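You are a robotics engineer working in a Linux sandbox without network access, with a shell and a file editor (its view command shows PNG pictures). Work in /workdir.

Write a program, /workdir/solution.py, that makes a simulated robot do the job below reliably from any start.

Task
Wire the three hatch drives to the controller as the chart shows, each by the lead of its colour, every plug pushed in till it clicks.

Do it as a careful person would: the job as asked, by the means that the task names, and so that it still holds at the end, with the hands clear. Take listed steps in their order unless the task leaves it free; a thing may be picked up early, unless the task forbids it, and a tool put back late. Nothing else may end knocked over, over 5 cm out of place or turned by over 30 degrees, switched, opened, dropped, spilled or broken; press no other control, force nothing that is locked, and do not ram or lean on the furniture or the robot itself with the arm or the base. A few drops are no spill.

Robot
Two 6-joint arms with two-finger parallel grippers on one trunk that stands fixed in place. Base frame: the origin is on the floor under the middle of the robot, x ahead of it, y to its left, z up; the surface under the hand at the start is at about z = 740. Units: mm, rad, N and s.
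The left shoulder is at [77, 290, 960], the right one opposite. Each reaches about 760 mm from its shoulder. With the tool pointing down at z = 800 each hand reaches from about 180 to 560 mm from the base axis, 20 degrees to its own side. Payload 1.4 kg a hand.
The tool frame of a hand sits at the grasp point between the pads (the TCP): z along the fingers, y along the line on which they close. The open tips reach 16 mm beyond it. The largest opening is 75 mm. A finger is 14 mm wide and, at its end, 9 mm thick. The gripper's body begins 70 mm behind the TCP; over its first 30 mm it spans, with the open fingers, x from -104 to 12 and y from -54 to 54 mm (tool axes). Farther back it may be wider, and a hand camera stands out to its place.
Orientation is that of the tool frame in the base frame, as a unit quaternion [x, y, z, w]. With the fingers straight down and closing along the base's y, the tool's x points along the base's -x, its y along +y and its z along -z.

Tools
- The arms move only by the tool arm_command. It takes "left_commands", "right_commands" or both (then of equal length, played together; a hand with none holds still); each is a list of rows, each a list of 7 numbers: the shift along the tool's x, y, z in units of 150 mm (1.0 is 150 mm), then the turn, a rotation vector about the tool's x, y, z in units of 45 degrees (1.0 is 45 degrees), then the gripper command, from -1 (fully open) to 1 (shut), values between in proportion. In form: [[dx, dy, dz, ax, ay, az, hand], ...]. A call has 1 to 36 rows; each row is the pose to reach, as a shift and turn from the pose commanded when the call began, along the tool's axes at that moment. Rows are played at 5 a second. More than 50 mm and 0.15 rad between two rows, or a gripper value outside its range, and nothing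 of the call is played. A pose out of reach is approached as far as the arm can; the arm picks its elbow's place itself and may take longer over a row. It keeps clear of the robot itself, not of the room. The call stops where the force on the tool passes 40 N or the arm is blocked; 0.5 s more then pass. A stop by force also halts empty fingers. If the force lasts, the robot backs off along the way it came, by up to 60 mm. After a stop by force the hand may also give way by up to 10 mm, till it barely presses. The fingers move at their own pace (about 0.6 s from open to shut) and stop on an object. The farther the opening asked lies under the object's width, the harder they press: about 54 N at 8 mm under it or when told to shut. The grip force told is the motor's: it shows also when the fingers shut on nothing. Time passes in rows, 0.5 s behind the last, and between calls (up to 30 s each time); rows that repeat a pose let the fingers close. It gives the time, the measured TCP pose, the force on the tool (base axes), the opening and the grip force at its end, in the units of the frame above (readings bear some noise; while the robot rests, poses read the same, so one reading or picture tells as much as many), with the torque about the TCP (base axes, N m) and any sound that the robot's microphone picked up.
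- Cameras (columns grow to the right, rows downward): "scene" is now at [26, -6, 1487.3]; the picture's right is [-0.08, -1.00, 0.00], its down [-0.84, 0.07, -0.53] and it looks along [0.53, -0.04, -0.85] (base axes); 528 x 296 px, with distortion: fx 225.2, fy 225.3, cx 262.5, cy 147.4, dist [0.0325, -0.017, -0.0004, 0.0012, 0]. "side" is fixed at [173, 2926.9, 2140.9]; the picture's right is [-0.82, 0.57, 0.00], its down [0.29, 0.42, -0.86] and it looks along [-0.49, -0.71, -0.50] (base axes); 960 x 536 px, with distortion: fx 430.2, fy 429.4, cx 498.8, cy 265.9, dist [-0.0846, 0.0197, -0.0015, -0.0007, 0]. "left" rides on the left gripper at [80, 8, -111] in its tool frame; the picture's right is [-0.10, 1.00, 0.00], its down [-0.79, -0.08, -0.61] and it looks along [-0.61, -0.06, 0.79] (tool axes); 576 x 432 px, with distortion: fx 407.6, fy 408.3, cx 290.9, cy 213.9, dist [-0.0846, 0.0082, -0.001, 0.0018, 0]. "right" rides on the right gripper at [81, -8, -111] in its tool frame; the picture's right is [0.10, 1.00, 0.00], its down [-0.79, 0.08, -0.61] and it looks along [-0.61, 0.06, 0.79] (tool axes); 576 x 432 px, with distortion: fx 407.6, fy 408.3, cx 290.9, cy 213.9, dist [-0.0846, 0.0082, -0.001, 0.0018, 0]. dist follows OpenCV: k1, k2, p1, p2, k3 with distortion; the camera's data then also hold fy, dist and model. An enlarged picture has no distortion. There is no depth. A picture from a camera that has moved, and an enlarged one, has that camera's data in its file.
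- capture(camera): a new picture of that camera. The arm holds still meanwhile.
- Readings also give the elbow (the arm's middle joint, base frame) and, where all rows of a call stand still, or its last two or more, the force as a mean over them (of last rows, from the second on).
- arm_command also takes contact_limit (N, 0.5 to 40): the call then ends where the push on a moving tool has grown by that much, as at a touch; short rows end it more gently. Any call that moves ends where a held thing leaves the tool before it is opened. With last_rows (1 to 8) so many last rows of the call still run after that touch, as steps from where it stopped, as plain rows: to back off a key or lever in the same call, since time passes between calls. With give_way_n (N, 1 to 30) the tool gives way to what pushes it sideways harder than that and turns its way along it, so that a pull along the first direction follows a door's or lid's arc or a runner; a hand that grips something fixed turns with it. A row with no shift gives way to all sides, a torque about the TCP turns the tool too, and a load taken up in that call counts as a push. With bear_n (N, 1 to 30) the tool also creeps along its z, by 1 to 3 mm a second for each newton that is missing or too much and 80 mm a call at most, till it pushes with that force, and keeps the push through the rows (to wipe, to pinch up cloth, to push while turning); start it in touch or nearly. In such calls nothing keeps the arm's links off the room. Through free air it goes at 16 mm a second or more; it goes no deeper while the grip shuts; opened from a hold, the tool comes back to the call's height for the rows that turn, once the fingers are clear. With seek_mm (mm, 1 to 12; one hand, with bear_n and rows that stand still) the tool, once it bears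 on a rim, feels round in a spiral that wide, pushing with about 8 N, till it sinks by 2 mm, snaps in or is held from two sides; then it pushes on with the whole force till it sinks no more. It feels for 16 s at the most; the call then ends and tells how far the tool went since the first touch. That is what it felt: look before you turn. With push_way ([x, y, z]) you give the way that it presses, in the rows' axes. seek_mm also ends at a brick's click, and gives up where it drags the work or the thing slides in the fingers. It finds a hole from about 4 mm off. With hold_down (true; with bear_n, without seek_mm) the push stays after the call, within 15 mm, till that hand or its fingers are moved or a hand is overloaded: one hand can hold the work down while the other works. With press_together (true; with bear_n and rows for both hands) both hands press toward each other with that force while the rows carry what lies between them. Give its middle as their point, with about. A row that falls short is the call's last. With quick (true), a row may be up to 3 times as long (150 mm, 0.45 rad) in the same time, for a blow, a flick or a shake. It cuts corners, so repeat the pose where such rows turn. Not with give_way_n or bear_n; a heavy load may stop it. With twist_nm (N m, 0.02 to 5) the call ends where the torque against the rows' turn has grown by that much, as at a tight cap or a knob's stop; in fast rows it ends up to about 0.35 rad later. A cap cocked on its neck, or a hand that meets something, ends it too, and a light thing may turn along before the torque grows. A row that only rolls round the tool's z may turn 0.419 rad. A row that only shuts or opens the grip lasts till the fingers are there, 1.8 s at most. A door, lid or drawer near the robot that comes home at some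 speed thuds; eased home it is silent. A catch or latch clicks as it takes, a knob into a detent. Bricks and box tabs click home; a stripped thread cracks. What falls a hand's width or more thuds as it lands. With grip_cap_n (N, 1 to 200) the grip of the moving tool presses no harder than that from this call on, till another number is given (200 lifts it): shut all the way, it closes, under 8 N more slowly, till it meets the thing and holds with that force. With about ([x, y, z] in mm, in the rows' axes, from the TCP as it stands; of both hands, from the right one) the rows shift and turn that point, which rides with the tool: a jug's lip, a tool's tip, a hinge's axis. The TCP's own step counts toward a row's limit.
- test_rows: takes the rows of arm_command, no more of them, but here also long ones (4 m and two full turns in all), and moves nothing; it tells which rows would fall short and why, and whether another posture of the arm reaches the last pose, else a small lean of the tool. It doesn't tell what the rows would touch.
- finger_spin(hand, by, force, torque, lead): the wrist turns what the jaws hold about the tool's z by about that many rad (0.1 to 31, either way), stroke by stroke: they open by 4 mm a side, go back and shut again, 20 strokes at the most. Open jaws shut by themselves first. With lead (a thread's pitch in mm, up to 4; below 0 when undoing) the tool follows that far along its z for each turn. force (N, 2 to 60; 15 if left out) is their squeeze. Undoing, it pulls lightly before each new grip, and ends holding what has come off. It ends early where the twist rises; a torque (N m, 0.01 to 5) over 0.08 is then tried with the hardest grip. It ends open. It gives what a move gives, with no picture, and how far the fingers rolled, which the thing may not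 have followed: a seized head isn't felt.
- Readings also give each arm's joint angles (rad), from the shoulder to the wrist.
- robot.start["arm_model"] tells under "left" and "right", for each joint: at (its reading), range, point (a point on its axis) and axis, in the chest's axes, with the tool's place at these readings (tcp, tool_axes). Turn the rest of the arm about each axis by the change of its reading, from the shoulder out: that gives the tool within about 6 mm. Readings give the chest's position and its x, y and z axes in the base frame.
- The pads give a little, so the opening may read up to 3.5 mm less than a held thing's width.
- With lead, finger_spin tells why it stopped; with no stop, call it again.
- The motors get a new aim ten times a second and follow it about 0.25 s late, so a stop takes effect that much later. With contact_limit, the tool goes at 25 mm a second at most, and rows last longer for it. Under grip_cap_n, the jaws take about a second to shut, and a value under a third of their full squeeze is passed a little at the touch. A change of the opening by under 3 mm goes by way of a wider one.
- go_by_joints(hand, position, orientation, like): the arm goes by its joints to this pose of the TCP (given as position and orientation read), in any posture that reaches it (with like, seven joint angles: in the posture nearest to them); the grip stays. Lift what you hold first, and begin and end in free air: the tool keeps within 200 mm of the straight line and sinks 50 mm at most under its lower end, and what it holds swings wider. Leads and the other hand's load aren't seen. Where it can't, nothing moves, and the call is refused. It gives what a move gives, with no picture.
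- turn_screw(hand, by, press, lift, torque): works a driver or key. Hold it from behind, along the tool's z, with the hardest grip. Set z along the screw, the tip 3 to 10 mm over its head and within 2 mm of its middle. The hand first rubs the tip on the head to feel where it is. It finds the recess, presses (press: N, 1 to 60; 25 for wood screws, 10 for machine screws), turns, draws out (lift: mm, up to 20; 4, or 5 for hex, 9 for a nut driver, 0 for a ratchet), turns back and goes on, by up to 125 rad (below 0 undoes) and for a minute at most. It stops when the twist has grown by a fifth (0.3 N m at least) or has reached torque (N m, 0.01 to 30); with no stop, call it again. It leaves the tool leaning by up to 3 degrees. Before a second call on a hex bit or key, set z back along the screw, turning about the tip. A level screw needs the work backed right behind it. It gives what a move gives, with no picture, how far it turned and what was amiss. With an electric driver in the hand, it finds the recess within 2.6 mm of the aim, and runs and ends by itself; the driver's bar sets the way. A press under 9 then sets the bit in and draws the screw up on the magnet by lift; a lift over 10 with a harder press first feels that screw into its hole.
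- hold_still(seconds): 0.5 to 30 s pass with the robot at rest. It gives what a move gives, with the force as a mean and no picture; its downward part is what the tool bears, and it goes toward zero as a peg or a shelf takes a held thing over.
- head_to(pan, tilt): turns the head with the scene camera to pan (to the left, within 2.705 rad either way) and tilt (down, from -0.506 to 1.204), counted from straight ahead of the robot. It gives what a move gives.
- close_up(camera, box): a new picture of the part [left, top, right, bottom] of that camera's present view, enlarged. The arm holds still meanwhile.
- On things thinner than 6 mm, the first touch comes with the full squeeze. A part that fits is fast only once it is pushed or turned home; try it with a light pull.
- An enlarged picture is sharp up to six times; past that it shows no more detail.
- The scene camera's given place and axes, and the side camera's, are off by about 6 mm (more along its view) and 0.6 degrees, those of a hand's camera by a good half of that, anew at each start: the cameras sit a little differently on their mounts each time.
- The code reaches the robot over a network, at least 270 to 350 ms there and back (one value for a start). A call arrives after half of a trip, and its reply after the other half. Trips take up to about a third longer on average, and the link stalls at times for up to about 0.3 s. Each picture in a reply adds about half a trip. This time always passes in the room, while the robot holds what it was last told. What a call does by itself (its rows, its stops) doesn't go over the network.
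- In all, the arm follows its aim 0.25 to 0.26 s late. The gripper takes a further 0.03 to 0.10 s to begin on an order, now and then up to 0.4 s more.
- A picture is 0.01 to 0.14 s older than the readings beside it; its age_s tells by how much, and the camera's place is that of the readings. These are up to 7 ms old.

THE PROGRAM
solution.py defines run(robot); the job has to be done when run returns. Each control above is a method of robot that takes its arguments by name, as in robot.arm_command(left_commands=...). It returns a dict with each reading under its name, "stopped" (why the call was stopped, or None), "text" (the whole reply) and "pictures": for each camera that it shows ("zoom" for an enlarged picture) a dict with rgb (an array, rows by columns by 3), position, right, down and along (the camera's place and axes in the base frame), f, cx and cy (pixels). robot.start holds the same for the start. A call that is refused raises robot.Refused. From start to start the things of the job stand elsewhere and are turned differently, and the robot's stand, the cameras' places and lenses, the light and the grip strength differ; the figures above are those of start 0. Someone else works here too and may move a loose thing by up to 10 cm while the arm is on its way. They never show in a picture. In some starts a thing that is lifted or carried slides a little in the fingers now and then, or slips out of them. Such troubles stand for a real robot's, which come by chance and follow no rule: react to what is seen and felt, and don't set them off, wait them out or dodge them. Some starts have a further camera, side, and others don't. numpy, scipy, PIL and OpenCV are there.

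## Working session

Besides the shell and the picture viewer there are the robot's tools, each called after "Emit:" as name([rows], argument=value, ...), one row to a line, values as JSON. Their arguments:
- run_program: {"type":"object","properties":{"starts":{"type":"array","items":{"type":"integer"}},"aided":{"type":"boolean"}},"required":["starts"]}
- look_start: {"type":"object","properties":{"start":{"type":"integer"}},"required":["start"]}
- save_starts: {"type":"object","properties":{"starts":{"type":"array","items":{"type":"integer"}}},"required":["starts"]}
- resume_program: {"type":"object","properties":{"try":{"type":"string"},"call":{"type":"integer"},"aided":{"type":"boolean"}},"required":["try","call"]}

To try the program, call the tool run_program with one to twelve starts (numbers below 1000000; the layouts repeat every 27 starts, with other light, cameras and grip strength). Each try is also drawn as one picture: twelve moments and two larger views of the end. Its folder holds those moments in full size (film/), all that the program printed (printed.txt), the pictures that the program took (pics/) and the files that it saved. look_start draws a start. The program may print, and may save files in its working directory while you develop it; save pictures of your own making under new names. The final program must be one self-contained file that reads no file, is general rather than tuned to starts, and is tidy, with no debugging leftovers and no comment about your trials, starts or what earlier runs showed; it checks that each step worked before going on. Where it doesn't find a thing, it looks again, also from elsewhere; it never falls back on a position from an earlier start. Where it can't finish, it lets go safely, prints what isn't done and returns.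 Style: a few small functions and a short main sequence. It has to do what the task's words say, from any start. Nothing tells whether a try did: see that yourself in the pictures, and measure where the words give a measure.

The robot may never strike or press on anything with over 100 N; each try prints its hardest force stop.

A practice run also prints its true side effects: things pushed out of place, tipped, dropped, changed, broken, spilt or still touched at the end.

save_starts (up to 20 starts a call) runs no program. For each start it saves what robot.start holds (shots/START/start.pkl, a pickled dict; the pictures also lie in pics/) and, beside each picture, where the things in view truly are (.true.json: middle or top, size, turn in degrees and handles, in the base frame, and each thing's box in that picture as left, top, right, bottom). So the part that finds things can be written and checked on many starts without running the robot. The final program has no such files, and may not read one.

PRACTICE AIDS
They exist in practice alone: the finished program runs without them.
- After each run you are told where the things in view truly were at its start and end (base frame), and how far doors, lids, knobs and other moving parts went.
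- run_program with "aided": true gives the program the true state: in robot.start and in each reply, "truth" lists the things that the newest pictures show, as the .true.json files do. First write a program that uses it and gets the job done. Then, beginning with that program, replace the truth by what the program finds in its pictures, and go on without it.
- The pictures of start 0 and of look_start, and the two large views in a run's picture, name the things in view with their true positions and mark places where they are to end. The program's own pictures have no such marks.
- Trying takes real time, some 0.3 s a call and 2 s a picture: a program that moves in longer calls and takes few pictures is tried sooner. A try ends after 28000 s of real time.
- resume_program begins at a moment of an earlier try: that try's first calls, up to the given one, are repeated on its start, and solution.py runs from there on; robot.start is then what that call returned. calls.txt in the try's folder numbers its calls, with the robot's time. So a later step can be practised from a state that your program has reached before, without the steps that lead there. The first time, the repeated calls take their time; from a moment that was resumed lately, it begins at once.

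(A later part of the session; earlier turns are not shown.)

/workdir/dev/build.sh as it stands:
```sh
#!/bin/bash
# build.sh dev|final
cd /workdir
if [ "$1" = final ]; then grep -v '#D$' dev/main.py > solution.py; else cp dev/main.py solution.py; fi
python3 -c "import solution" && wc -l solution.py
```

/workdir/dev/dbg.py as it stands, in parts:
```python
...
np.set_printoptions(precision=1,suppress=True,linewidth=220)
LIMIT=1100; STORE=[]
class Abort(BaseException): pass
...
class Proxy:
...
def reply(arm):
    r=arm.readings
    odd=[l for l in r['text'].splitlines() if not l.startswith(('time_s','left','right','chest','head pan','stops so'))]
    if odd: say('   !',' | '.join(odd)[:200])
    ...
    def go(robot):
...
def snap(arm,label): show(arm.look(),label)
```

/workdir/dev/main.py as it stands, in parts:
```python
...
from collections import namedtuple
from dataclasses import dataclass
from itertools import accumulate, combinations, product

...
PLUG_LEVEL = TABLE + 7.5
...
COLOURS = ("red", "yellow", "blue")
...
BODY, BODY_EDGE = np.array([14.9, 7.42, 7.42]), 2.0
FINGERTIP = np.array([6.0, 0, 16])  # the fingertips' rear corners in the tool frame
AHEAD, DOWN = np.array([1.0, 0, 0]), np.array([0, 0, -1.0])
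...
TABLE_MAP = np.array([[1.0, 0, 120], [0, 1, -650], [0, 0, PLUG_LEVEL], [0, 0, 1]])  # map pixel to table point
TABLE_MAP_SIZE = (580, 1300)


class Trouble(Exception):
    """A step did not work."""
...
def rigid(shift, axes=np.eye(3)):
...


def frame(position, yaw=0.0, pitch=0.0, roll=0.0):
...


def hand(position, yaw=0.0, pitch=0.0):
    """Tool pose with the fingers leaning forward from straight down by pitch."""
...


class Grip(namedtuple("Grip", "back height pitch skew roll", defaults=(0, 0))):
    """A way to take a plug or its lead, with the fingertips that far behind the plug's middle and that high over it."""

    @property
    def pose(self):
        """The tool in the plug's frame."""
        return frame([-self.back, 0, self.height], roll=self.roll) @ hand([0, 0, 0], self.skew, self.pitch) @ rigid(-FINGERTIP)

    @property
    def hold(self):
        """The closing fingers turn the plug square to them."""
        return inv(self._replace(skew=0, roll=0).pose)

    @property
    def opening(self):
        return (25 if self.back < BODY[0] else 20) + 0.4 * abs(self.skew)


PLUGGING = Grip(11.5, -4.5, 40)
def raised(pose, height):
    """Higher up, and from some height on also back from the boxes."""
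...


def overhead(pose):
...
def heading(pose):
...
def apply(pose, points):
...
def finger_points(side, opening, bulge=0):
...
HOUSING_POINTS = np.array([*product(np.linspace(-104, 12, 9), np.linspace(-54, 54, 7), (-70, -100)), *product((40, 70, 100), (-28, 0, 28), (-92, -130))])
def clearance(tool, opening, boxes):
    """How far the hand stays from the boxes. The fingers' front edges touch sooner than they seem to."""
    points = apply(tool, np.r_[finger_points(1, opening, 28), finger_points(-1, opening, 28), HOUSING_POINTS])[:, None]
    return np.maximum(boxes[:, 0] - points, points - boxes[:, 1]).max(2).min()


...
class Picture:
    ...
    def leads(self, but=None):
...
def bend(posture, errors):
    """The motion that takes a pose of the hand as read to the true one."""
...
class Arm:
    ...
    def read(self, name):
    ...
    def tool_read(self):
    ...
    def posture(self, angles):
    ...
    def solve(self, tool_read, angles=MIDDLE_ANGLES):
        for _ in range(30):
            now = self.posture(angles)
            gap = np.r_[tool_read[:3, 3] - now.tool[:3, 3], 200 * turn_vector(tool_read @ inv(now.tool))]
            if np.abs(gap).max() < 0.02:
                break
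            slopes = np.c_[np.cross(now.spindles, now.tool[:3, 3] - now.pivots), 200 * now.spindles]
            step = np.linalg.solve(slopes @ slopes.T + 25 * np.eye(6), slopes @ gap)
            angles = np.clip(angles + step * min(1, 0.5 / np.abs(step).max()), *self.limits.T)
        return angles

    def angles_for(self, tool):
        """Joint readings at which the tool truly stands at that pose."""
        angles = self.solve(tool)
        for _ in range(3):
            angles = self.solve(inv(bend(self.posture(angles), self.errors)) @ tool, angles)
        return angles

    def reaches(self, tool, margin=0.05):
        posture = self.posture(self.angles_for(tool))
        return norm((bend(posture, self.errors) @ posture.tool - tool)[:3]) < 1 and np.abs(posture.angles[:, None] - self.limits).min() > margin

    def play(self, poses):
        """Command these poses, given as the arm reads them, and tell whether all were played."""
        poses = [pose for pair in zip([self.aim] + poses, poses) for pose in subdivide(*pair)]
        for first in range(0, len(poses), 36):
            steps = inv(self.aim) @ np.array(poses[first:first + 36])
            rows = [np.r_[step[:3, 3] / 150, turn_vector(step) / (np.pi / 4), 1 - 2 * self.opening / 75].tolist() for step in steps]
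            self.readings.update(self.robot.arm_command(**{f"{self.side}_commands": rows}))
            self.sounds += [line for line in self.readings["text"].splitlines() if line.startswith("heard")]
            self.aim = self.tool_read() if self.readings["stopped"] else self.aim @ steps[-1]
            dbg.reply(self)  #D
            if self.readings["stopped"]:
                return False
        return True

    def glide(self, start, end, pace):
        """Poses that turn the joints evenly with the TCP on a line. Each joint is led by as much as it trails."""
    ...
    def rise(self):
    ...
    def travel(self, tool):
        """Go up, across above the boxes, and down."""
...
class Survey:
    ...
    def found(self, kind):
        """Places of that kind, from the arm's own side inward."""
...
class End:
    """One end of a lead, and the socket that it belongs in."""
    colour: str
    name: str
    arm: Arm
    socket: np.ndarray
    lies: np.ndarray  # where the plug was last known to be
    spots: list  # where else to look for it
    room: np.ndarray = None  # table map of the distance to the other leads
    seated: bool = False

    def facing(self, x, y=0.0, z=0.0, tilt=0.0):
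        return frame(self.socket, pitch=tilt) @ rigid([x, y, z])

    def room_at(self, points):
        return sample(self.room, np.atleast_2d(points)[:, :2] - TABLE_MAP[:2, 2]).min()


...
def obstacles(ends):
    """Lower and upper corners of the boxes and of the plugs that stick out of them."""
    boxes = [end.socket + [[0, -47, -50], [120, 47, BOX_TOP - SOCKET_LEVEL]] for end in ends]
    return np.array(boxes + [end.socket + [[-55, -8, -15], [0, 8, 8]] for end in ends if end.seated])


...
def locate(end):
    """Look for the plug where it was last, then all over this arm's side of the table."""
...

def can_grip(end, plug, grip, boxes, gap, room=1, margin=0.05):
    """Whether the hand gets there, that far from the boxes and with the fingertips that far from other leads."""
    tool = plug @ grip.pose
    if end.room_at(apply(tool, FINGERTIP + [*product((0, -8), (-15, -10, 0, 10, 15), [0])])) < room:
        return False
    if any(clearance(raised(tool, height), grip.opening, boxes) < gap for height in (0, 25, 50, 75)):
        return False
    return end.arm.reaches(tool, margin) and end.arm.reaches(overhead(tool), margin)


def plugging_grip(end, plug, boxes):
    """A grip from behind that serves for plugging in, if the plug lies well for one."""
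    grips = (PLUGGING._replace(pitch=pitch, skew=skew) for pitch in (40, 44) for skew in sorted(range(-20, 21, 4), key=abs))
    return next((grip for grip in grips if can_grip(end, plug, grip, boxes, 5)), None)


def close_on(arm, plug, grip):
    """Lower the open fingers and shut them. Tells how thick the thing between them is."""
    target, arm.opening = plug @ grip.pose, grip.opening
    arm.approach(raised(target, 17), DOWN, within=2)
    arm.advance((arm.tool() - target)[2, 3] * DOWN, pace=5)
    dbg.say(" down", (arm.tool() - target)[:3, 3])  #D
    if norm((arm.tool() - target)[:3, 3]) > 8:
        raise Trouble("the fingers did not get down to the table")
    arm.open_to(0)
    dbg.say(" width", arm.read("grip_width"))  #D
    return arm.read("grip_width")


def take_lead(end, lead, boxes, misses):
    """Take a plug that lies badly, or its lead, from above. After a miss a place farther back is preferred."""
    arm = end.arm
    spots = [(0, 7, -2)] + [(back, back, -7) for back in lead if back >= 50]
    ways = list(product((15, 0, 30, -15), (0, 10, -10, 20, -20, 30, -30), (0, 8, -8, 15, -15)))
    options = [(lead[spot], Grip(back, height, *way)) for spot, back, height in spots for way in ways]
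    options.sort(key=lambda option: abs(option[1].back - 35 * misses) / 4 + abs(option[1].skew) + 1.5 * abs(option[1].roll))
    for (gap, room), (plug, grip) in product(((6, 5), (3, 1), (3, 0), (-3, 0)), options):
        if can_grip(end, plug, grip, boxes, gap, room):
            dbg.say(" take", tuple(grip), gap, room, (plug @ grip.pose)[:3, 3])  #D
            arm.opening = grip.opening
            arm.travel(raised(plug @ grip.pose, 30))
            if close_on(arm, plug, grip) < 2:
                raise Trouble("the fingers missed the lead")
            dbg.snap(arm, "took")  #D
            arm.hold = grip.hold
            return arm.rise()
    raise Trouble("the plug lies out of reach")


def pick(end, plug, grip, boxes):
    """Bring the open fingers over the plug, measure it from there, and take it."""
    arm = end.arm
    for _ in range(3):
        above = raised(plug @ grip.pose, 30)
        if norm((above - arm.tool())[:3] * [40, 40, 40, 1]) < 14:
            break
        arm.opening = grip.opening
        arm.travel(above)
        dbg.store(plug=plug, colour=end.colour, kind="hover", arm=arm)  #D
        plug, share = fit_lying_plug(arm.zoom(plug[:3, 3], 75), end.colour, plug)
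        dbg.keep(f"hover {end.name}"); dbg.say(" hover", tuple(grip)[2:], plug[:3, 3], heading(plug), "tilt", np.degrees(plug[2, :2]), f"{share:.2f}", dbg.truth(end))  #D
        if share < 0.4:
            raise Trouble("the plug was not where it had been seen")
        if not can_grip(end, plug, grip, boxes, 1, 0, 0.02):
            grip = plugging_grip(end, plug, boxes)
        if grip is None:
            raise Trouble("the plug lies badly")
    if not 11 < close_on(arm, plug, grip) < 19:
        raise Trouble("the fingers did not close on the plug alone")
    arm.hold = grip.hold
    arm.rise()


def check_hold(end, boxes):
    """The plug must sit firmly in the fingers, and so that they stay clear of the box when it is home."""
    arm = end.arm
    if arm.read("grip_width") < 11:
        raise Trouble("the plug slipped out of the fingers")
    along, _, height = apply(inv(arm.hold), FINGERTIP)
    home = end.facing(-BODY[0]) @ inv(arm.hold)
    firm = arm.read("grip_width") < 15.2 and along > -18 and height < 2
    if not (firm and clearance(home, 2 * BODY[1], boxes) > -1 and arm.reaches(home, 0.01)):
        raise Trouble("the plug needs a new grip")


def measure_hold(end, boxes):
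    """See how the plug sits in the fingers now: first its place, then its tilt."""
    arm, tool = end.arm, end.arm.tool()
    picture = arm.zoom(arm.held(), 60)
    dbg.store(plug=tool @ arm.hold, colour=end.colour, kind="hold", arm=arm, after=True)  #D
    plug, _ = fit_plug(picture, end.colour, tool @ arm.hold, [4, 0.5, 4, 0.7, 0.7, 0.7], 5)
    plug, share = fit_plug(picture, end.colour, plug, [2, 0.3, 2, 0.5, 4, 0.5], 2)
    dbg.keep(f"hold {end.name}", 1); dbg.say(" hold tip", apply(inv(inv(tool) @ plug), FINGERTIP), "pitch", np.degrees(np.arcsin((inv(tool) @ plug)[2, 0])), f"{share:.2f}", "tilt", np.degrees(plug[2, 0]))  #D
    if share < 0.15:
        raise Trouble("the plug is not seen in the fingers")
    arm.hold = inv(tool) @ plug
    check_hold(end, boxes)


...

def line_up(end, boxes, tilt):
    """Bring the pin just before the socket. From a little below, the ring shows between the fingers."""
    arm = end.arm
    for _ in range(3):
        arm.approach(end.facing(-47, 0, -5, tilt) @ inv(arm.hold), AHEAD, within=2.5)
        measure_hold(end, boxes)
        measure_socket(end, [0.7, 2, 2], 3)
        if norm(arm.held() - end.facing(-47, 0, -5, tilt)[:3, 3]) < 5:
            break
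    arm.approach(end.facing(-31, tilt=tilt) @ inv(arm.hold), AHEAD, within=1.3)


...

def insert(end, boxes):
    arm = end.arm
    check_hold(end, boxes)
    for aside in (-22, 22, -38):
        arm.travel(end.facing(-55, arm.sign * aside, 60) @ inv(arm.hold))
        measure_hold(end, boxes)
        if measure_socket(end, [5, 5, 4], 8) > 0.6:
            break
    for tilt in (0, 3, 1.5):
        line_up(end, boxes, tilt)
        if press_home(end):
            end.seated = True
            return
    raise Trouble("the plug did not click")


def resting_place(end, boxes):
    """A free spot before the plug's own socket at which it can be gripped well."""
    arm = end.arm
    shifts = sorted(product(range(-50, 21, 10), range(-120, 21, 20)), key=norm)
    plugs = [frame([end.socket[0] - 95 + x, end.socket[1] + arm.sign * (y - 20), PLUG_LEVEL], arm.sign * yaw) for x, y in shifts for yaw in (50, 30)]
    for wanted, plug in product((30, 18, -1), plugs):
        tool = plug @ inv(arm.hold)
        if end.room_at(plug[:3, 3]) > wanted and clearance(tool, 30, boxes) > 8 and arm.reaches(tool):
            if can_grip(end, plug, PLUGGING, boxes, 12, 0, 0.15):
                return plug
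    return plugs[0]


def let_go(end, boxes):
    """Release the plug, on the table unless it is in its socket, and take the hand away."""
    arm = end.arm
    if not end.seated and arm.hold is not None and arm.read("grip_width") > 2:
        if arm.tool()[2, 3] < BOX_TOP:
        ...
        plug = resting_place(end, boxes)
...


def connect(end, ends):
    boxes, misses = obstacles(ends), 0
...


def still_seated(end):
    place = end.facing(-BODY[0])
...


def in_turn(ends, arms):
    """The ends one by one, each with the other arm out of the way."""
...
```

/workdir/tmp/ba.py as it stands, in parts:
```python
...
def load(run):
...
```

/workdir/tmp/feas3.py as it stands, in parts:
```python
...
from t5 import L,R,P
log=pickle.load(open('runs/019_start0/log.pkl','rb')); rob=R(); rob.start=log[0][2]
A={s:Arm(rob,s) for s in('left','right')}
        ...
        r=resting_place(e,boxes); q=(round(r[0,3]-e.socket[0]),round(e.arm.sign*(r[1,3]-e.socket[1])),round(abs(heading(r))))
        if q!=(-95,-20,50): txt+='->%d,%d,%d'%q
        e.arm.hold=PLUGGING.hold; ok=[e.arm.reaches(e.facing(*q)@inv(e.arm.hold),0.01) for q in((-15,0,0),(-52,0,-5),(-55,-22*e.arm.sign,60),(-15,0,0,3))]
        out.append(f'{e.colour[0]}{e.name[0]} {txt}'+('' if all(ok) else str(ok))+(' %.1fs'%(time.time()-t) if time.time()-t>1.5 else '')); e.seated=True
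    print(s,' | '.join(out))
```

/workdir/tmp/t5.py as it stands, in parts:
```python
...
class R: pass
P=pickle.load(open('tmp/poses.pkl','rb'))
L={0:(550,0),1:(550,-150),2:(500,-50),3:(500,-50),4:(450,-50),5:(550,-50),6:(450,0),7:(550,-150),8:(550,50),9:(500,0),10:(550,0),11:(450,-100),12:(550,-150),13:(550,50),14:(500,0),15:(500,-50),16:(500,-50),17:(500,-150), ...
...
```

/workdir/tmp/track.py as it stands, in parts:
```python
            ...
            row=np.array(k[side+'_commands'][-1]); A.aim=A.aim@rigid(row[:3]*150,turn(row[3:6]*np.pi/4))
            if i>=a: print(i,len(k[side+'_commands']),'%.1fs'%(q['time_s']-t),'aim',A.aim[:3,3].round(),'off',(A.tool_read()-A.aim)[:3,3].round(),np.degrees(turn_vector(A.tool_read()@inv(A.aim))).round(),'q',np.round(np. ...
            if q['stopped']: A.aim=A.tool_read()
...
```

```bash
cd /workdir; cp dev/main.py dev/main_024.py; python3 - <<'E'
import re
p='dev/main.py'; s=open(p).read()
def rep(a,b,n=1):
    global s
    assert s.count(a)==n,(a,s.count(a)); s=s.replace(a,b)
rep('from dataclasses import dataclass\n','from dataclasses import dataclass\n')
rep('''TABLE_MAP_SIZE = (580, 1300)
''','''TABLE_MAP_SIZE = (580, 1300)
OWN_BODY = np.array([[[-500, -900, 0], [180, 900, 845]], [[-500, -900, 0], [128, 900, 1300]]])  # the stand and the trunk
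''')
rep('''class Grip(namedtuple("Grip", "back height pitch skew roll", defaults=(0, 0))):''','''class Grip(namedtuple("Grip", "back height pitch skew roll flip", defaults=(0, 0, 0))):''')
rep('''hand([0, 0, 0], self.skew, self.pitch) @ rigid(-FINGERTIP)''','''hand([0, 0, 0], self.flip + self.skew, self.pitch) @ rigid(-FINGERTIP)''')
rep('''            if np.abs(gap).max() < 0.02:
                break
            slopes = np.c_[np.cross(now.spindles, now.tool[:3, 3] - now.pivots), 200 * now.spindles]
            step = np.linalg.solve(slopes @ slopes.T + 25 * np.eye(6), slopes @ gap)
            angles = np.clip(angles + step * min(1, 0.5 / np.abs(step).max()), *self.limits.T)
''','''            slopes = np.c_[np.cross(now.spindles, now.tool[:3, 3] - now.pivots), 200 * now.spindles]
            step = np.linalg.solve(slopes @ slopes.T + 25 * np.eye(6), slopes @ gap)
            angles = np.clip(angles + step / max(1, 2 * np.abs(step).max()), *self.limits.T)
            if np.abs(angles - now.angles).max() < 2e-4:
                break
''')
rep('''        posture = self.posture(self.angles_for(tool))
        return norm((bend(posture, self.errors) @ posture.tool - tool)[:3]) < 1 and np.abs(posture.angles[:, None] - self.limits).min() > margin
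''','''        posture = self.posture(self.angles_for(tool))
        if norm((bend(posture, self.errors) @ posture.tool - tool)[:3]) > 1 or clearance(posture.tool, 75, OWN_BODY) < 0:
            return False
        return np.abs(posture.angles[:, None] - self.limits).min() > margin
''')
rep('''            self.aim = self.tool_read() if self.readings["stopped"] else self.aim @ steps[-1]
            dbg.reply(self)  #D
            if self.readings["stopped"]:
                return False
''','''            dbg.reply(self)  #D
            if self.readings["stopped"] or "out of reach" in self.readings["text"]:
                self.aim = self.tool_read()
                return False
            self.aim = self.aim @ steps[-1]
''')
rep('''    seated: bool = False

    def facing''','''    misses: tuple = ()  # where the fingers came up empty since the plug was last held
    seated: bool = False

    def facing''')
rep('''[[-55, -8, -15], [0, 8, 8]] for end in ends if end.seated]''','''[[-75, -8, -25], [0, 8, 8]] for end in ends if end.seated]''')
a=s.index('def can_grip('); b=s.index('def plugging_grip(')
s=s[:a]+'''def leeway(end, plug, grip, boxes):
    """How far the hand stays from the boxes on its way down, and the fingertips from the other leads."""
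    tool = plug @ grip.pose
    gap = clearance(np.array([raised(tool, height) for height in (0, 25, 50, 75)]), grip.opening, boxes)
    return gap, end.room_at(apply(tool, FINGERTIP + [*product((0, -8), (-15, -10, 0, 10, 15), [0])]))


def can_grip(end, plug, grip, boxes, gap, room=1, margin=0.05):
    tool = plug @ grip.pose
    return min(np.subtract(leeway(end, plug, grip, boxes), [gap, room])) >= 0 and all(end.arm.reaches(pose, margin) for pose in (tool, overhead(tool)))


'''+s[b:]
rep('''    points = apply(tool, np.r_[finger_points(1, opening, 28), finger_points(-1, opening, 28), HOUSING_POINTS])[:, None]
    return np.maximum(boxes[:, 0] - points, points - boxes[:, 1]).max(2).min()''',
'''    points = np.r_[finger_points(1, opening, 28), finger_points(-1, opening, 28), HOUSING_POINTS]
    points = (tool[..., :3, :3] @ points.T + tool[..., :3, 3:])[..., None, :, :]
    return np.maximum(boxes[:, 0, :, None] - points, points - boxes[:, 1, :, None]).max(-2).min()''')
rep('''    if norm((arm.tool() - target)[:3, 3]) > 8:''','''    if norm((arm.tool() - target)[:3, 3] * [1, 1, 0.5]) > 8:''')
a=s.index('def take_lead('); b=s.index('def pick(')
s=s[:a]+'''def awkwardness(end, plug, grip, boxes):
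    gap, room = leeway(end, plug, grip, boxes)
    misses = sum(norm((plug @ grip.pose)[:2, 3] - miss[:2]) < 25 for miss in end.misses)
    return grip.back / 4 + abs(grip.skew) + 1.5 * abs(grip.roll) + grip.flip / 6 + 12 * max(0, 6 - gap) + 8 * max(0, 5 - room) + 25 * misses


def take_lead(end, lead, boxes):
    """Take a plug that lies badly, or its lead, from above."""
    arm = end.arm
    spots = [(lead[0], 4, -2)] + [(lead[back], back, -9) for back in lead if back >= 50]
    ways = product((15, 0, 30, -15), (0, 10, -10, 20, -20, 30, -30), (0, 8, -8, 15, -15), (0, 180))
    options = [(plug, Grip(back, height, *way)) for (plug, back, height), way in product(spots, ways)]
    for plug, grip in sorted(options, key=lambda option: awkwardness(end, *option, boxes)):
        if can_grip(end, plug, grip, boxes, -3, 0):
            dbg.say(" take", tuple(grip), np.array(leeway(end, plug, grip, boxes)), (plug @ grip.pose)[:3, 3])  #D
            arm.opening = grip.opening
            arm.travel(raised(plug @ grip.pose, 30))
            if close_on(arm, plug, grip) < EMPTY_GRIP:
                raise Trouble("the fingers missed the lead")
            dbg.snap(arm, "took")  #D
            arm.hold = grip.hold
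            return arm.rise()
    raise Trouble("the plug lies out of reach")


'''+s[b:]
rep('''FINGERTIP = np.array([6.0, 0, 16])''','''EMPTY_GRIP = 0.8  # fingers that shut on nothing read less
FINGERTIP = np.array([6.0, 0, 16])''')
rep('def check_hold(end, boxes):','def check_hold(end):')
rep('clearance(home, 2 * BODY[1], boxes) > -1','clearance(home, 2 * BODY[1], obstacles([end])) > -1')
rep('def measure_hold(end, boxes):','def measure_hold(end):')
rep('    check_hold(end, boxes)\n','    check_hold(end)\n',2)
rep('        measure_hold(end, boxes)\n','        measure_hold(end)\n',2)
rep('def line_up(end, boxes, tilt):','def line_up(end, tilt):')
rep('line_up(end, boxes, tilt)','line_up(end, tilt)')
rep('def insert(end, boxes):','def insert(end):')
a=s.index('def resting_place('); b=s.index('def let_go(')
s=s[:a]+'''def resting_place(end, boxes):
    """A free spot at which the plug can be gripped well. Taken much farther inward than it lay, its lead would buckle."""
    arm = end.arm
    spot = np.array([end.socket[0] - 95, max(arm.sign * end.socket[1], arm.sign * end.lies[1]) - 15, PLUG_LEVEL])
    plugs = [(frame((spot + [x, y, 0]) * [1, arm.sign, 1], arm.sign * (55 + yaw)), norm([x, y, 1.5 * yaw]))
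             for x, y, yaw in product(range(-50, 21, 10), range(-120, 21, 20), (0, -15, 15, -30, 30, 45))]
    plugs = [plug for plug, _ in sorted(plugs, key=lambda option: option[1] + 4 * max(0, 30 - end.room_at(option[0][:3, 3])))]
    for good, plug in product((True, False), plugs):
        tool = plug @ inv(arm.hold)
        if (not good or can_grip(end, plug, PLUGGING, boxes, 12, 0, 0.15)) and clearance(tool, 30, boxes) > 8 and arm.reaches(tool):
            return plug
    return plugs[0]


'''+s[b:]
rep('''    if not end.seated and arm.hold is not None and arm.read("grip_width") > 2:''','''    end.misses = (*end.misses, arm.tool()[:3, 3]) if arm.hold is None else ()
    if not end.seated and arm.hold is not None and arm.read("grip_width") > EMPTY_GRIP:''')
a=s.index('def connect('); b=s.index('def still_seated(')
s=s[:a]+'''def shift(end, lead, boxes):
    take_lead(end, lead, boxes)


def plug_in(end, lead, boxes):
    """Plug it in if it lies well; else take it up, to be laid down better."""
    grip = plugging_grip(end, lead[0], boxes) if len(end.misses) < 2 else None
    if grip is None:
        return take_lead(end, lead, boxes)
    pick(end, lead[0], grip, boxes)
    insert(end)


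def attempt(step, end, ends):
    """Find the plug, try a step with it, and let go. Tells whether it was found."""
    dbg.say(end.colour, end.name, "try", step.__name__, "t", end.arm.readings["time_s"])  #D
    lead, boxes = locate(end), obstacles(ends)
    if lead is None:
        dbg.say("TROUBLE not found")  #D
        print(f"{end.colour} plug for {end.name}: not found")
        return False
    try:
        step(end, lead, boxes)
    except Trouble as trouble:
        print(f"{end.colour} plug for {end.name}: {trouble}")
        dbg.say("TROUBLE", trouble)  #D
    let_go(end, boxes)
    return True


'''.replace('''def shift(end, lead, boxes):
    take_lead(end, lead, boxes)


''','')+s[b:]
rep('''    for _ in range(3):
        for end in in_turn([end for end in ends if not end.seated], arms):
            connect(end, ends)
''','''    """Plugs that lie close under the sockets are drawn back first, before others stick out over them."""
    for end in in_turn([end for end in ends if end.socket[0] - end.lies[0] < 70], arms):
        attempt(take_lead, end, ends)
    for _ in range(3):
        for end in in_turn([end for end in ends if not end.seated], arms):
            for _ in range(7):
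                if not attempt(plug_in, end, ends) or end.seated:
                    break
''')
open(p,'w').write(s)
d=open('dev/dbg.py').read()
d=d.replace("if not l.startswith(('time_s','left','right','chest','head pan','stops so'))]","if not l.startswith(('time_s','left_','right_','chest','head pan','stops so'))]").replace('LIMIT=1100','LIMIT=1300')
open('dev/dbg.py','w').write(d)
E
cat > tmp/feas4.py <<'E'
import sys,pickle,glob,time; sys.path.insert(0,'dev'); sys.path.insert(0,'tmp')
from main import *
import main
from t5 import L,R,P
log=pickle.load(open('runs/019_start0/log.pkl','rb')); rob=R(); rob.start=log[0][2]
A={s:Arm(rob,s) for s in('left','right')}
class Got(Exception): pass
def say(*a):
    if a[0]==' take': raise Got(a[1:3])
dbg.say=say
for s in map(int,sys.argv[1:]):
    f,y0=L[s]; ends=[]; out=[]
    for side,ys in(('left',(380,235,90)),('right',(-164,-230,-100))):
        A[side].errors=P[s]['errors'][side]
        for c,y in zip(COLOURS,ys): ends.append(End(c,side,A[side],np.array([f-1.5,y0+y,782.]),np.array(P[s]['plugs'][c,side][:3]),[],np.full((1300,580),99.)))
    ends.sort(key=lambda e:abs(e.socket[1]-y0+5))
    near=[e for e in ends if e.socket[0]-e.lies[0]<70]
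    for e in near+[e for e in ends if e not in near]:
        for q in ends: q.seated=e not in near and ends.index(q)<ends.index(e)
        boxes=obstacles(ends)
        p=frame([*e.lies[:2],747.5],np.nan_to_num(P[s]['plugs'][e.colour,e.name][3],nan=90.*e.arm.sign)); t=time.time()
        g=plugging_grip(e,p,boxes) if e not in near else None
        if g: txt='.' if g==PLUGGING else str(g[2:4]); e.arm.hold=g.hold
        else:
            try: take_lead(e,{b:p for b in [0,*range(30,121,10)]},boxes)
            except Got as q: txt=str(q.args[0][0]).replace(' ','')+'g%d'%q.args[0][1][0]; e.arm.hold=Grip(*q.args[0][0]).hold
            except Trouble: txt='NONE'; e.arm.hold=PLUGGING.hold
        r=resting_place(e,boxes); q=(round(r[0,3]-e.socket[0]),round(e.arm.sign*r[1,3]-max(e.arm.sign*e.socket[1],e.arm.sign*e.lies[1])),round(abs(heading(r))))
        if q!=(-95,-15,55): txt+='->%d,%d,%d'%q
        e.arm.hold=PLUGGING.hold; ok=[e.arm.reaches(e.facing(*q)@inv(e.arm.hold),0.01) for q in((-15,0,0),(-52,0,-5),(-55,-22*e.arm.sign,60),(-15,0,0,3))]
        out.append(f'{e.colour[0]}{e.name[0]}'+'*'*(e in near)+f' {txt}'+('' if all(ok) else str(ok))+(' %.0fs'%(time.time()-t) if time.time()-t>3.5 else ''))
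    print(s,' | '.join(out),flush=True)
E
(python3 tmp/feas4.py $(seq 0 13) > tmp/f1.txt 2>&1 & python3 tmp/feas4.py $(seq 14 26) > tmp/f2.txt 2>&1; wait); cat tmp/f1.txt tmp/f2.txt
```

```text
0 yr* (4,-2,0,-10,8,0)g8 4s | bl . | br (4,-2,-15,0,0,0)g32->-105,-15,70 4s | rr . | yl . | rl (40, -8)
1 br* (4,-2,15,0,0,0)g7 4s | rl* (4,-2,30,0,-15,0)g8 4s | bl (40, -16) | rr . | yr . | yl .
2 bl* (4,-2,15,0,0,0)g13 4s | br* (4,-2,15,0,0,0)g14 4s | rr (40, 12) | yr . | yl (4,-2,0,0,0,0)g103 4s | rl (40, -12)
3 bl* (4,-2,15,10,0,0)g7 4s | rr* (4,-2,15,0,0,0)g17 4s | br . | yr . | yl (40, -12) | rl (4,-2,0,0,0,0)g41 4s
4 bl* (4,-2,15,0,0,0)g14 | yl* (4,-2,15,0,0,0)g5 | br (4,-2,0,10,0,0)g33 4s | rr (80,-9,15,10,0,0)g109 5s | yr . | rl (40, -12)
5 bl . | br (40, 8) | rr (40, 4) | yr . | yl (4,-2,0,0,0,0)g111 4s | rl .
6 br* (4,-2,15,0,0,0)g10 4s | bl . | rr (40, 12) | yr (4,-2,-15,0,0,0)g35->-115,5,55 5s | yl . | rl (40, -20)
7 bl (4,-2,0,0,0,0)g135 4s | br . | rr . | yr . | yl (4,-2,-15,0,0,0)g125->-115,-35,55 5s | rl (40, -12)
8 bl* (4,-2,15,0,0,0)g7 4s | br* (4,-2,15,0,0,0)g7 4s | rr (4,-2,0,0,0,0)g63 4s | yr . | yl . | rl .
9 bl* (4,-2,15,0,0,0)g10 4s | br* (4,-2,15,0,0,0)g7 4s | yr* (4,-2,15,-10,8,0)g9 4s | rr . | yl . | rl (4,-2,15,0,0,0)g19 4s
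10 bl . | br (40, 4) | rr . | yr (40, 20) | yl . | rl .
11 bl* (4,-2,0,10,0,0)g11 4s | rr* (4,-2,15,0,0,0)g7 4s | br (4,-2,0,0,0,0)g19 4s | yr (120,-9,0,30,-8,0)g66 22s | yl (4,-2,0,0,0,0)g80 4s | rl .
12 rl* (4,-2,0,0,0,0)g6 | bl (40, -16) | br . | rr (40, 16) | yr . | yl (4,-2,0,-10,0,0)g87 4s
13 bl* (4,-2,15,0,0,0)g10 | br* (4,-2,-15,0,0,0)g5 | rr (40, 4) | yr (40, 4) | yl . | rl (40, -8)
14 bl* (4,-2,15,0,0,0)g7 4s | br* (50,-9,15,0,15,0)g7 4s | rr (40, 4) | yr (40, 12) | yl . | rl (4,-2,-15,0,0,0)g5->-95,-15,70 4s
15 rl* (4,-2,0,20,0,0)g9 4s | bl (40, -20) | br . | rr (40, 8) | yr . | yl .
16 bl* (4,-2,15,0,0,0)g9 4s | rr* (4,-2,15,0,0,0)g15 4s | br (40, 12) | yr (40, 16) | yl (4,-2,0,0,0,0)g98 5s | rl (4,-2,0,0,0,0)g18 4s
17 rr* (4,-2,15,0,0,0)g18 4s | bl (4,-2,0,0,0,0)g34 4s | br . | yr . | yl (40, -12) | rl (4,-2,-15,0,0,0)g31->-95,-15,70 4s
18 bl . | br . | rr . | yr . | yl (4,-2,0,0,0,0)g112 4s | rl .
19 br* (4,-2,15,0,0,0)g14 4s | bl . | rr . | yr (4,-2,-15,0,0,0)g56->-115,5,55 4s | yl (70,-9,30,0,0,0)g95 5s | rl (4,-2,15,0,0,0)g6 4s
20 br* (4,-2,15,0,0,0)g15 4s | bl (40, -4) | rr . | yr . | yl (40, -16) | rl .
21 bl (4,-2,0,0,0,0)g128 4s | br . | rr (40, 4) | yr . | yl (4,-2,0,0,0,0)g114 4s | rl .
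22 rr* (4,-2,15,0,0,0)g12 4s | bl (40, -8) | br . | yr . | yl (4,-2,-15,0,0,0)g111->-115,-35,55 5s | rl (4,-2,0,0,0,0)g25 4s
23 bl* (4,-2,30,0,-15,0)g7 4s | rr* (4,-2,15,0,8,0)g11 4s | rl* (4,-2,15,0,0,0)g7 4s | br (40, 12) | yr (40, 4) | yl (40, -4)
24 rl* (4,-2,30,0,-8,0)g6 4s | bl . | br (40, 4) | rr (40, 16) | yr (4,-2,-15,30,0,0)g51->-105,-15,70 6s | yl .
25 br* (4,-2,30,0,15,0)g6 | yl* (4,-2,15,0,0,0)g7 | bl . | rr (40, 4) | yr . | rl (40, -16)
26 br* (4,-2,15,0,0,0)g13 4s | bl (40, -16) | rr . | yr (4,-2,0,30,0,0)g116 6s | yl (4,-2,15,0,15,0)g74 5s | rl (40, -8)
```

```bash
cd /workdir; python3 - <<'E'
import pickle,glob,sys,re
sys.path.insert(0,'dev')
from main import *
for f in sorted(glob.glob('runs/0[12]*/log.pkl')):
    L=pickle.load(open(f,'rb')); c=0; seen=[]
    for i,(nm,k,r) in enumerate(L):
        t=r.get('text','')
        if 'out of reach' in t and "robot's body" in t:
            side='left' if 'left_commands' in k else 'right'
            T=rigid(r[side+'_position'],Rotation.from_quat(r[side+'_orientation']).as_matrix()); w=r[side+'_grip_width']
            if any(norm(T-q)<25 for q in seen) or len(seen)>5: continue
            seen.append(T); o=[]
            for op in (75,w):
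                P=np.r_[finger_points(1,op,28),finger_points(-1,op,28),HOUSING_POINTS]; q=apply(T,P); m=q[:,2]<845
                if m.any(): j=np.argmin(np.where(m,q[:,0],1e9)); o+= [round(q[j,0]),P[j].round()]
            print(f[5:16],i,T[:3,3].round(),round(heading(T*[-1,1,-1,1])),round(np.degrees(np.arcsin(-T[2,0]))),'w',w,o,round(clearance(T,75,OWN_BODY)),round(clearance(T,w,OWN_BODY)))
E
```

```text
019_start4/ 2093 [319. 228. 788.] 20 44 w 25.9 [158, array([ 100.,   28., -130.]), 158, array([ 100.,   28., -130.])] -22 -22
019_start4/ 2978 [ 292. -216.  838.] -57 34 w 14.0 [236, array([  9., -52., -28.]), 263, array([  9., -20., -20.])] 4 4
021_start21 404 [223. 231. 887.] -12 9 w 28.6 [] -30 -30
021_start21 423 [262. 186. 824.] 59 43 w 13.7 [168, array([100.,  28., -92.]), 168, array([100.,  28., -92.])] -12 -12
021_start23 193 [ 237. -311.  903.] -1 11 w 28.4 [] -14 -14
021_start4/ 155 [ 212. -372.  884.] -16 6 w 27.8 [] -32 -32
021_start6/ 544 [222. 334. 907.] 1 9 w 27.5 [] -25 -25
024_start23 78 [258. -88. 788.] 28 14 w 2.2 [207, array([ 12.,  58., -62.]), 224, array([ 12.,  21., -62.])] 1 1
024_start23 85 [312. -27. 840.] -17 41 w 24.6 [174, array([100., -28., -92.]), 174, array([100., -28., -92.])] -1 -1
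024_start23 93 [294. -24. 878.] -17 55 w 24.6 [] 1 1
024_start23 129 [154.  66. 884.] -30 -15 w 20.5 [] -43 -43
024_start23 150 [ 272. -123.  836.] 2 39 w 25.3 [136, array([100.,   0., -92.]), 136, array([100.,   0., -92.])] -17 -17
024_start23 177 [ 198. -141.  994.] 15 77 w 74.8 [] -75 -75
024_start4/ 82 [ 275. -116.  841.] -22 40 w 25.3 [137, array([100., -28., -92.]), 137, array([100., -28., -92.])] -15 -15
024_start4/ 112 [ 228. -115.  786.] -1 17 w 20.1 [105, array([100., -28., -92.]), 105, array([100., -28., -92.])] -34 -34
024_start4/ 139 [ 140. -241.  983.] 13 9 w 20.4 [] -102 -102
024_start4/ 292 [ 147. -197.  988.] -1 30 w 24.9 [] -130 -130
024_start4/ 318 [ 126. -192. 1002.] -6 40 w 74.4 [] -159 -159
```

```bash
cd /workdir; sed -i 's/\[180, 900, 845\]/[176, 900, 845]/' dev/main.py; bash dev/build.sh dev
```

```text
994 solution.py
```

Emit:
run_program(starts=[0,4,22,23,25,2,3,5,9,13,15,17], aided=true)

```text
start 0: the program ran to its end; ended at 490 s after 216 calls; force stops 0; side effects: none; picture: runs/026_start0/film.png
truly, at the start (base frame, mm): red lead middle [342.0, -54.0, 743.0]; red plug middle [362.0, 249.0, 747.0], turned 169.0 degrees; red plug middle [316.0, -357.0, 747.0], turned -157.0 degrees; yellow lead middle [458.0, 101.0, 744.0]; yellow plug middle [377.0, 387.0, 747.0], turned 36.0 degrees; yellow plug middle [517.0, -192.0, 748.0], turned -86.0 degrees; blue lead middle [473.0, 86.0, 744.0]; blue plug middle [435.0, 380.0, 747.0], turned -47.0 degrees; blue plug middle [469.0, -198.0, 747.0], turned -85.0 degrees
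truly, at the end (base frame, mm): red lead middle [474.0, 109.0, 772.0]; red plug middle [534.0, 380.0, 782.0], turned -77.0 degrees; red plug middle [532.0, -163.0, 782.0], turned -137.0 degrees; yellow lead middle [439.0, 1.0, 753.0]; yellow plug middle [534.0, 235.0, 782.0], turned 109.0 degrees; yellow plug middle [534.0, -230.0, 782.0], turned -159.0 degrees; blue lead middle [468.0, 73.0, 757.0]; blue plug middle [534.0, 90.0, 782.0], turned 145.0 degrees; blue plug middle [534.0, -100.0, 782.0], turned 91.0 degrees
All six plugs clicked home.

start 4: the program ran to its end; ended at 679 s after 289 calls; force stops 0; side effects: none; picture: runs/026_start4/film.png
truly, at the start (base frame, mm): red lead middle [283.0, -90.0, 743.0]; red plug middle [336.0, 209.0, 747.0], turned 162.0 degrees; red plug middle [225.0, -388.0, 747.0], turned -163.0 degrees; yellow lead middle [354.0, -112.0, 743.0]; yellow plug middle [412.0, 185.0, 747.0], turned -164.0 degrees; yellow plug middle [292.0, -406.0, 747.0], turned -122.0 degrees; blue lead middle [383.0, 21.0, 744.0]; blue plug middle [380.0, 316.0, 747.0], turned -76.0 degrees; blue plug middle [360.0, -257.0, 747.0], turned -60.0 degrees; wiring chart middle [709.0, -329.0, 873.0], turned -88.0 degrees
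truly, at the end (base frame, mm): red lead middle [375.0, 58.0, 772.0]; red plug middle [433.0, 329.0, 782.0], turned -87.0 degrees; red plug middle [434.0, -214.0, 782.0], turned -119.0 degrees; yellow lead middle [363.0, -39.0, 760.0]; yellow plug middle [434.0, 185.0, 782.0], turned -62.0 degrees; yellow plug middle [434.0, -280.0, 782.0], turned 106.0 degrees; blue lead middle [376.0, -2.0, 763.0]; blue plug middle [434.0, 41.0, 782.0], turned 72.0 degrees; blue plug middle [434.0, -150.0, 782.0], turned -150.0 degrees; wiring chart middle [709.0, -329.0, 873.0], turned -88.0 degrees
yellow plug for drive 2: the fingers missed the lead
yellow plug for drive 2: the fingers missed the lead
All six plugs clicked home.

start 22: the program ran to its end; ended at 625 s after 265 calls; force stops 0; side effects: none; picture: runs/026_start22/film.png
truly, at the start (base frame, mm): red lead middle [463.0, -174.0, 744.0]; red plug middle [417.0, 123.0, 747.0], turned 41.0 degrees; red plug middle [497.0, -473.0, 747.0], turned -147.0 degrees; yellow lead middle [372.0, -177.0, 743.0]; yellow plug middle [365.0, 126.0, 747.0], turned -44.0 degrees; yellow plug middle [385.0, -481.0, 747.0], turned 131.0 degrees; blue lead middle [477.0, -82.0, 743.0]; blue plug middle [466.0, 219.0, 747.0], turned -94.0 degrees; blue plug middle [466.0, -377.0, 748.0], turned -104.0 degrees
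truly, at the end (base frame, mm): red lead middle [484.0, -42.0, 776.0]; red plug middle [534.0, 229.0, 782.0], turned -88.0 degrees; red plug middle [533.0, -314.0, 782.0], turned -94.0 degrees; yellow lead middle [438.0, -145.0, 754.0]; yellow plug middle [534.0, 85.0, 782.0], turned 44.0 degrees; yellow plug middle [534.0, -380.0, 782.0], turned -92.0 degrees; blue lead middle [378.0, -152.0, 755.0]; blue plug middle [534.0, -60.0, 782.0], turned 74.0 degrees; blue plug middle [533.0, -250.0, 782.0], turned 44.0 degrees
yellow plug for drive 2: the fingers did not get down to the table
All six plugs clicked home.

start 23: the program ran to its end; ended at 699 s after 297 calls; force stops 0; side effects: none; picture: runs/026_start23/film.png
truly, at the start (base frame, mm): red lead middle [413.0, 32.0, 743.0]; red plug middle [407.0, 336.0, 747.0], turned 119.0 degrees; red plug middle [413.0, -272.0, 747.0], turned -167.0 degrees; yellow lead middle [326.0, -39.0, 744.0]; yellow plug middle [331.0, 259.0, 747.0], turned -74.0 degrees; yellow plug middle [339.0, -340.0, 747.0], turned -179.0 degrees; blue lead middle [351.0, -25.0, 743.0]; blue plug middle [420.0, 268.0, 747.0], turned -91.0 degrees; blue plug middle [278.0, -319.0, 747.0], turned -147.0 degrees; wiring chart middle [713.0, -306.0, 873.0], turned -82.0 degrees
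truly, at the end (base frame, mm): red lead middle [381.0, 7.0, 779.0]; red plug middle [433.0, 279.0, 782.0], turned -88.0 degrees; red plug middle [434.0, -264.0, 782.0], turned -110.0 degrees; yellow lead middle [337.0, -94.0, 754.0]; yellow plug middle [434.0, 135.0, 782.0], turned 81.0 degrees; yellow plug middle [434.0, -330.0, 782.0], turned -129.0 degrees; blue lead middle [297.0, -62.0, 755.0]; blue plug middle [434.0, -9.0, 782.0], turned 75.0 degrees; blue plug middle [434.0, -200.0, 782.0], turned 116.0 degrees; wiring chart middle [713.0, -306.0, 873.0], turned -82.0 degrees
red plug for drive 1: the plug needs a new grip
All six plugs clicked home.

start 25: the program ran to its end; ended at 674 s after 295 calls; force stops 0; side effects: none; picture: runs/026_start25/film.png
truly, at the start (base frame, mm): red lead middle [410.0, -113.0, 744.0]; red plug middle [382.0, 187.0, 747.0], turned -56.0 degrees; red plug middle [420.0, -411.0, 747.0], turned 107.0 degrees; yellow lead middle [437.0, -172.0, 744.0]; yellow plug middle [498.0, 125.0, 747.0], turned -116.0 degrees; yellow plug middle [378.0, -470.0, 747.0], turned 75.0 degrees; blue lead middle [486.0, -27.0, 743.0]; blue plug middle [444.0, 274.0, 747.0], turned 46.0 degrees; blue plug middle [524.0, -327.0, 747.0], turned 68.0 degrees
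truly, at the end (base frame, mm): red lead middle [478.0, -42.0, 772.0]; red plug middle [534.0, 229.0, 782.0], turned -87.0 degrees; red plug middle [533.0, -314.0, 782.0], turned 135.0 degrees; yellow lead middle [438.0, -147.0, 753.0]; yellow plug middle [533.0, 86.0, 782.0], turned 36.0 degrees; yellow plug middle [534.0, -380.0, 782.0], turned -123.0 degrees; blue lead middle [462.0, -121.0, 759.0]; blue plug middle [533.0, -60.0, 782.0], turned 164.0 degrees; blue plug middle [534.0, -250.0, 782.0], turned 91.0 degrees
blue plug for controller A: the plug needs a new grip
blue plug for controller A: the plug is not seen in the fingers
All six plugs clicked home.

start 2: the program ran to its end; ended at 538 s after 251 calls; force stops 0; side effects: none; picture: runs/026_start2/film.png
truly, at the start (base frame, mm): red lead middle [369.0, -100.0, 745.0]; red plug middle [371.0, 196.0, 747.0], turned -111.0 degrees; red plug middle [325.0, -381.0, 748.0], turned -119.0 degrees; yellow lead middle [352.0, -44.0, 744.0]; yellow plug middle [280.0, 242.0, 747.0], turned -35.0 degrees; yellow plug middle [370.0, -339.0, 747.0], turned 68.0 degrees; blue lead middle [433.0, -41.0, 743.0]; blue plug middle [431.0, 263.0, 747.0], turned -62.0 degrees; blue plug middle [430.0, -344.0, 747.0], turned -124.0 degrees
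truly, at the end (base frame, mm): red lead middle [428.0, 55.0, 775.0]; red plug middle [484.0, 329.0, 782.0], turned -87.0 degrees; red plug middle [484.0, -214.0, 782.0], turned -121.0 degrees; yellow lead middle [408.0, -36.0, 764.0]; yellow plug middle [483.0, 185.0, 781.0], turned 14.0 degrees; yellow plug middle [484.0, -280.0, 782.0], turned -175.0 degrees; blue lead middle [423.0, -52.0, 757.0]; blue plug middle [484.0, -150.0, 782.0], turned 77.0 degrees
All six plugs clicked home.

start 3: the program ran to its end; ended at 582 s after 244 calls; force stops 0; side effects: none; picture: runs/026_start3/film.png
truly, at the start (base frame, mm): red lead middle [399.0, -88.0, 743.0]; red plug middle [346.0, 207.0, 747.0], turned -93.0 degrees; red plug middle [451.0, -383.0, 747.0], turned -101.0 degrees; yellow lead middle [297.0, -10.0, 743.0]; yellow plug middle [275.0, 292.0, 747.0], turned -42.0 degrees; yellow plug middle [325.0, -313.0, 747.0], turned 134.0 degrees; blue lead middle [434.0, -20.0, 744.0]; blue plug middle [454.0, 281.0, 747.0], turned -72.0 degrees; blue plug middle [381.0, -317.0, 747.0], turned -152.0 degrees
truly, at the end (base frame, mm): red lead middle [427.0, 57.0, 772.0]; red plug middle [484.0, 330.0, 782.0], turned -87.0 degrees; red plug middle [482.0, -213.0, 782.0], turned -130.0 degrees; yellow lead middle [385.0, -43.0, 754.0]; yellow plug middle [484.0, 185.0, 782.0], turned 7.0 degrees; yellow plug middle [484.0, -280.0, 782.0], turned -150.0 degrees; blue lead middle [347.0, -16.0, 756.0]; blue plug middle [484.0, 40.0, 782.0], turned -28.0 degrees; blue plug middle [484.0, -150.0, 782.0], turned -144.0 degrees
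All six plugs clicked home.

start 5: the program ran to its end; ended at 485 s after 213 calls; force stops 0; side effects: none; picture: runs/026_start5/film.png
truly, at the start (base frame, mm): red lead middle [415.0, 51.0, 743.0]; red plug middle [398.0, 354.0, 747.0], turned -126.0 degrees; red plug middle [427.0, -252.0, 747.0], turned 170.0 degrees; yellow lead middle [360.0, -104.0, 743.0]; yellow plug middle [321.0, 197.0, 747.0], turned 90.0 degrees; yellow plug middle [405.0, -404.0, 747.0], turned 98.0 degrees; blue lead middle [396.0, 5.0, 744.0]; blue plug middle [450.0, 297.0, 747.0], turned -179.0 degrees; blue plug middle [365.0, -292.0, 747.0], turned -77.0 degrees
truly, at the end (base frame, mm): red lead middle [484.0, 57.0, 760.0]; red plug middle [533.0, 329.0, 782.0], turned -74.0 degrees; yellow lead middle [438.0, -49.0, 754.0]; yellow plug middle [534.0, -280.0, 782.0], turned 120.0 degrees; blue lead middle [430.0, -33.0, 756.0]; blue plug middle [534.0, 40.0, 782.0], turned -173.0 degrees; blue plug middle [534.0, -150.0, 782.0], turned 90.0 degrees
All six plugs clicked home.

start 9: the program ran to its end; ended at 1051 s after 444 calls; force stops 0; side effects: none; picture: runs/026_start9/film.png
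truly, at the start (base frame, mm): red lead middle [388.0, -7.0, 743.0]; red plug middle [421.0, 295.0, 748.0], turned -103.0 degrees; red plug middle [371.0, -309.0, 747.0], turned 93.0 degrees; yellow lead middle [423.0, 84.0, 743.0]; yellow plug middle [383.0, 386.0, 747.0], turned -142.0 degrees; yellow plug middle [466.0, -216.0, 747.0], turned -168.0 degrees; blue lead middle [452.0, 20.0, 743.0]; blue plug middle [443.0, 323.0, 747.0], turned 178.0 degrees; blue plug middle [456.0, -283.0, 747.0], turned -92.0 degrees; wiring chart middle [745.0, -263.0, 873.0], turned -88.0 degrees
truly, at the end (base frame, mm): red lead middle [431.0, 107.0, 760.0]; red plug middle [483.0, 379.0, 782.0], turned -81.0 degrees; red plug middle [483.0, -163.0, 781.0], turned 168.0 degrees; yellow lead middle [411.0, 1.0, 755.0]; yellow plug middle [484.0, 235.0, 782.0], turned 15.0 degrees; blue lead middle [365.0, -36.0, 761.0]; blue plug middle [483.0, -100.0, 783.0], turned 91.0 degrees
yellow plug for controller C: the fingers missed the lead
yellow plug for controller C: the fingers missed the lead
yellow plug for controller C: the fingers missed the lead
blue plug for controller A: the fingers missed the lead
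blue plug for controller A: the plug needs a new grip
blue plug for controller A: the fingers missed the lead
blue plug for controller A: the plug needs a new grip
All six plugs clicked home.

start 13: the program ran to its end; ended at 531 s after 233 calls; force stops 0; side effects: none; picture: runs/026_start13/film.png
truly, at the start (base frame, mm): red lead middle [399.0, 12.0, 743.0]; red plug middle [413.0, 303.0, 747.0], turned -118.0 degrees; red plug middle [381.0, -285.0, 747.0], turned -104.0 degrees; yellow lead middle [392.0, 99.0, 744.0]; yellow plug middle [426.0, -202.0, 747.0], turned -144.0 degrees; blue lead middle [515.0, 71.0, 743.0]; blue plug middle [504.0, 374.0, 747.0], turned -60.0 degrees; blue plug middle [520.0, -233.0, 747.0], turned -122.0 degrees
truly, at the end (base frame, mm): red lead middle [477.0, 158.0, 773.0]; red plug middle [534.0, 430.0, 782.0], turned -87.0 degrees; red plug middle [534.0, -114.0, 782.0], turned -131.0 degrees; yellow lead middle [437.0, 52.0, 753.0]; yellow plug middle [533.0, 285.0, 782.0], turned -84.0 degrees; blue lead middle [473.0, 105.0, 763.0]; blue plug middle [534.0, -50.0, 782.0], turned 90.0 degrees
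All six plugs clicked home.

start 15: the program ran to its end; ended at 529 s after 224 calls; force stops 0; side effects: none; picture: runs/026_start15/film.png
truly, at the start (base frame, mm): red lead middle [434.0, -48.0, 744.0]; red plug middle [468.0, 253.0, 747.0], turned -82.0 degrees; red plug middle [363.0, -341.0, 747.0], turned -145.0 degrees; yellow lead middle [332.0, -112.0, 743.0]; yellow plug middle [406.0, 182.0, 747.0], turned -119.0 degrees; blue lead middle [382.0, -74.0, 743.0]; blue plug middle [329.0, 222.0, 747.0], turned -69.0 degrees; blue plug middle [416.0, -373.0, 747.0], turned -75.0 degrees; wiring chart middle [748.0, -286.0, 873.0], turned -94.0 degrees
truly, at the end (base frame, mm): red lead middle [429.0, 58.0, 773.0]; red plug middle [484.0, 329.0, 782.0], turned -86.0 degrees; red plug middle [484.0, -214.0, 782.0], turned -107.0 degrees; yellow lead middle [411.0, -44.0, 762.0]; yellow plug middle [483.0, 185.0, 782.0], turned -175.0 degrees; yellow plug middle [484.0, -280.0, 782.0], turned -98.0 degrees; blue lead middle [373.0, -59.0, 757.0]; blue plug middle [483.0, 41.0, 782.0], turned 86.0 degrees; blue plug middle [484.0, -150.0, 782.0], turned 1.0 degrees
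red plug for drive 1: the fingers missed the lead
All six plugs clicked home.

start 17: the program ran to its end; ended at 650 s after 280 calls; force stops 0; side effects: none; picture: runs/026_start17/film.png
truly, at the start (base frame, mm): red lead middle [413.0, -183.0, 743.0]; red plug middle [363.0, 115.0, 747.0], turned -83.0 degrees; red plug middle [450.0, -485.0, 747.0], turned -137.0 degrees; yellow lead middle [289.0, -36.0, 743.0]; yellow plug middle [297.0, 268.0, 747.0], turned -47.0 degrees; yellow plug middle [286.0, -340.0, 747.0], turned 128.0 degrees; blue lead middle [376.0, -132.0, 744.0]; blue plug middle [409.0, 163.0, 747.0], turned 98.0 degrees; blue plug middle [324.0, -428.0, 747.0], turned -131.0 degrees
truly, at the end (base frame, mm): red lead middle [429.0, -44.0, 773.0]; red plug middle [483.0, 228.0, 782.0], turned -95.0 degrees; red plug middle [484.0, -314.0, 782.0], turned -115.0 degrees; yellow lead middle [411.0, -140.0, 762.0]; yellow plug middle [484.0, 85.0, 782.0], turned 32.0 degrees; yellow plug middle [484.0, -380.0, 782.0], turned -58.0 degrees; blue lead middle [328.0, -152.0, 756.0]; blue plug middle [484.0, -60.0, 782.0], turned 54.0 degrees; blue plug middle [484.0, -250.0, 782.0], turned -112.0 degrees
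blue plug for controller A: the plug needs a new grip
All six plugs clicked home.
```

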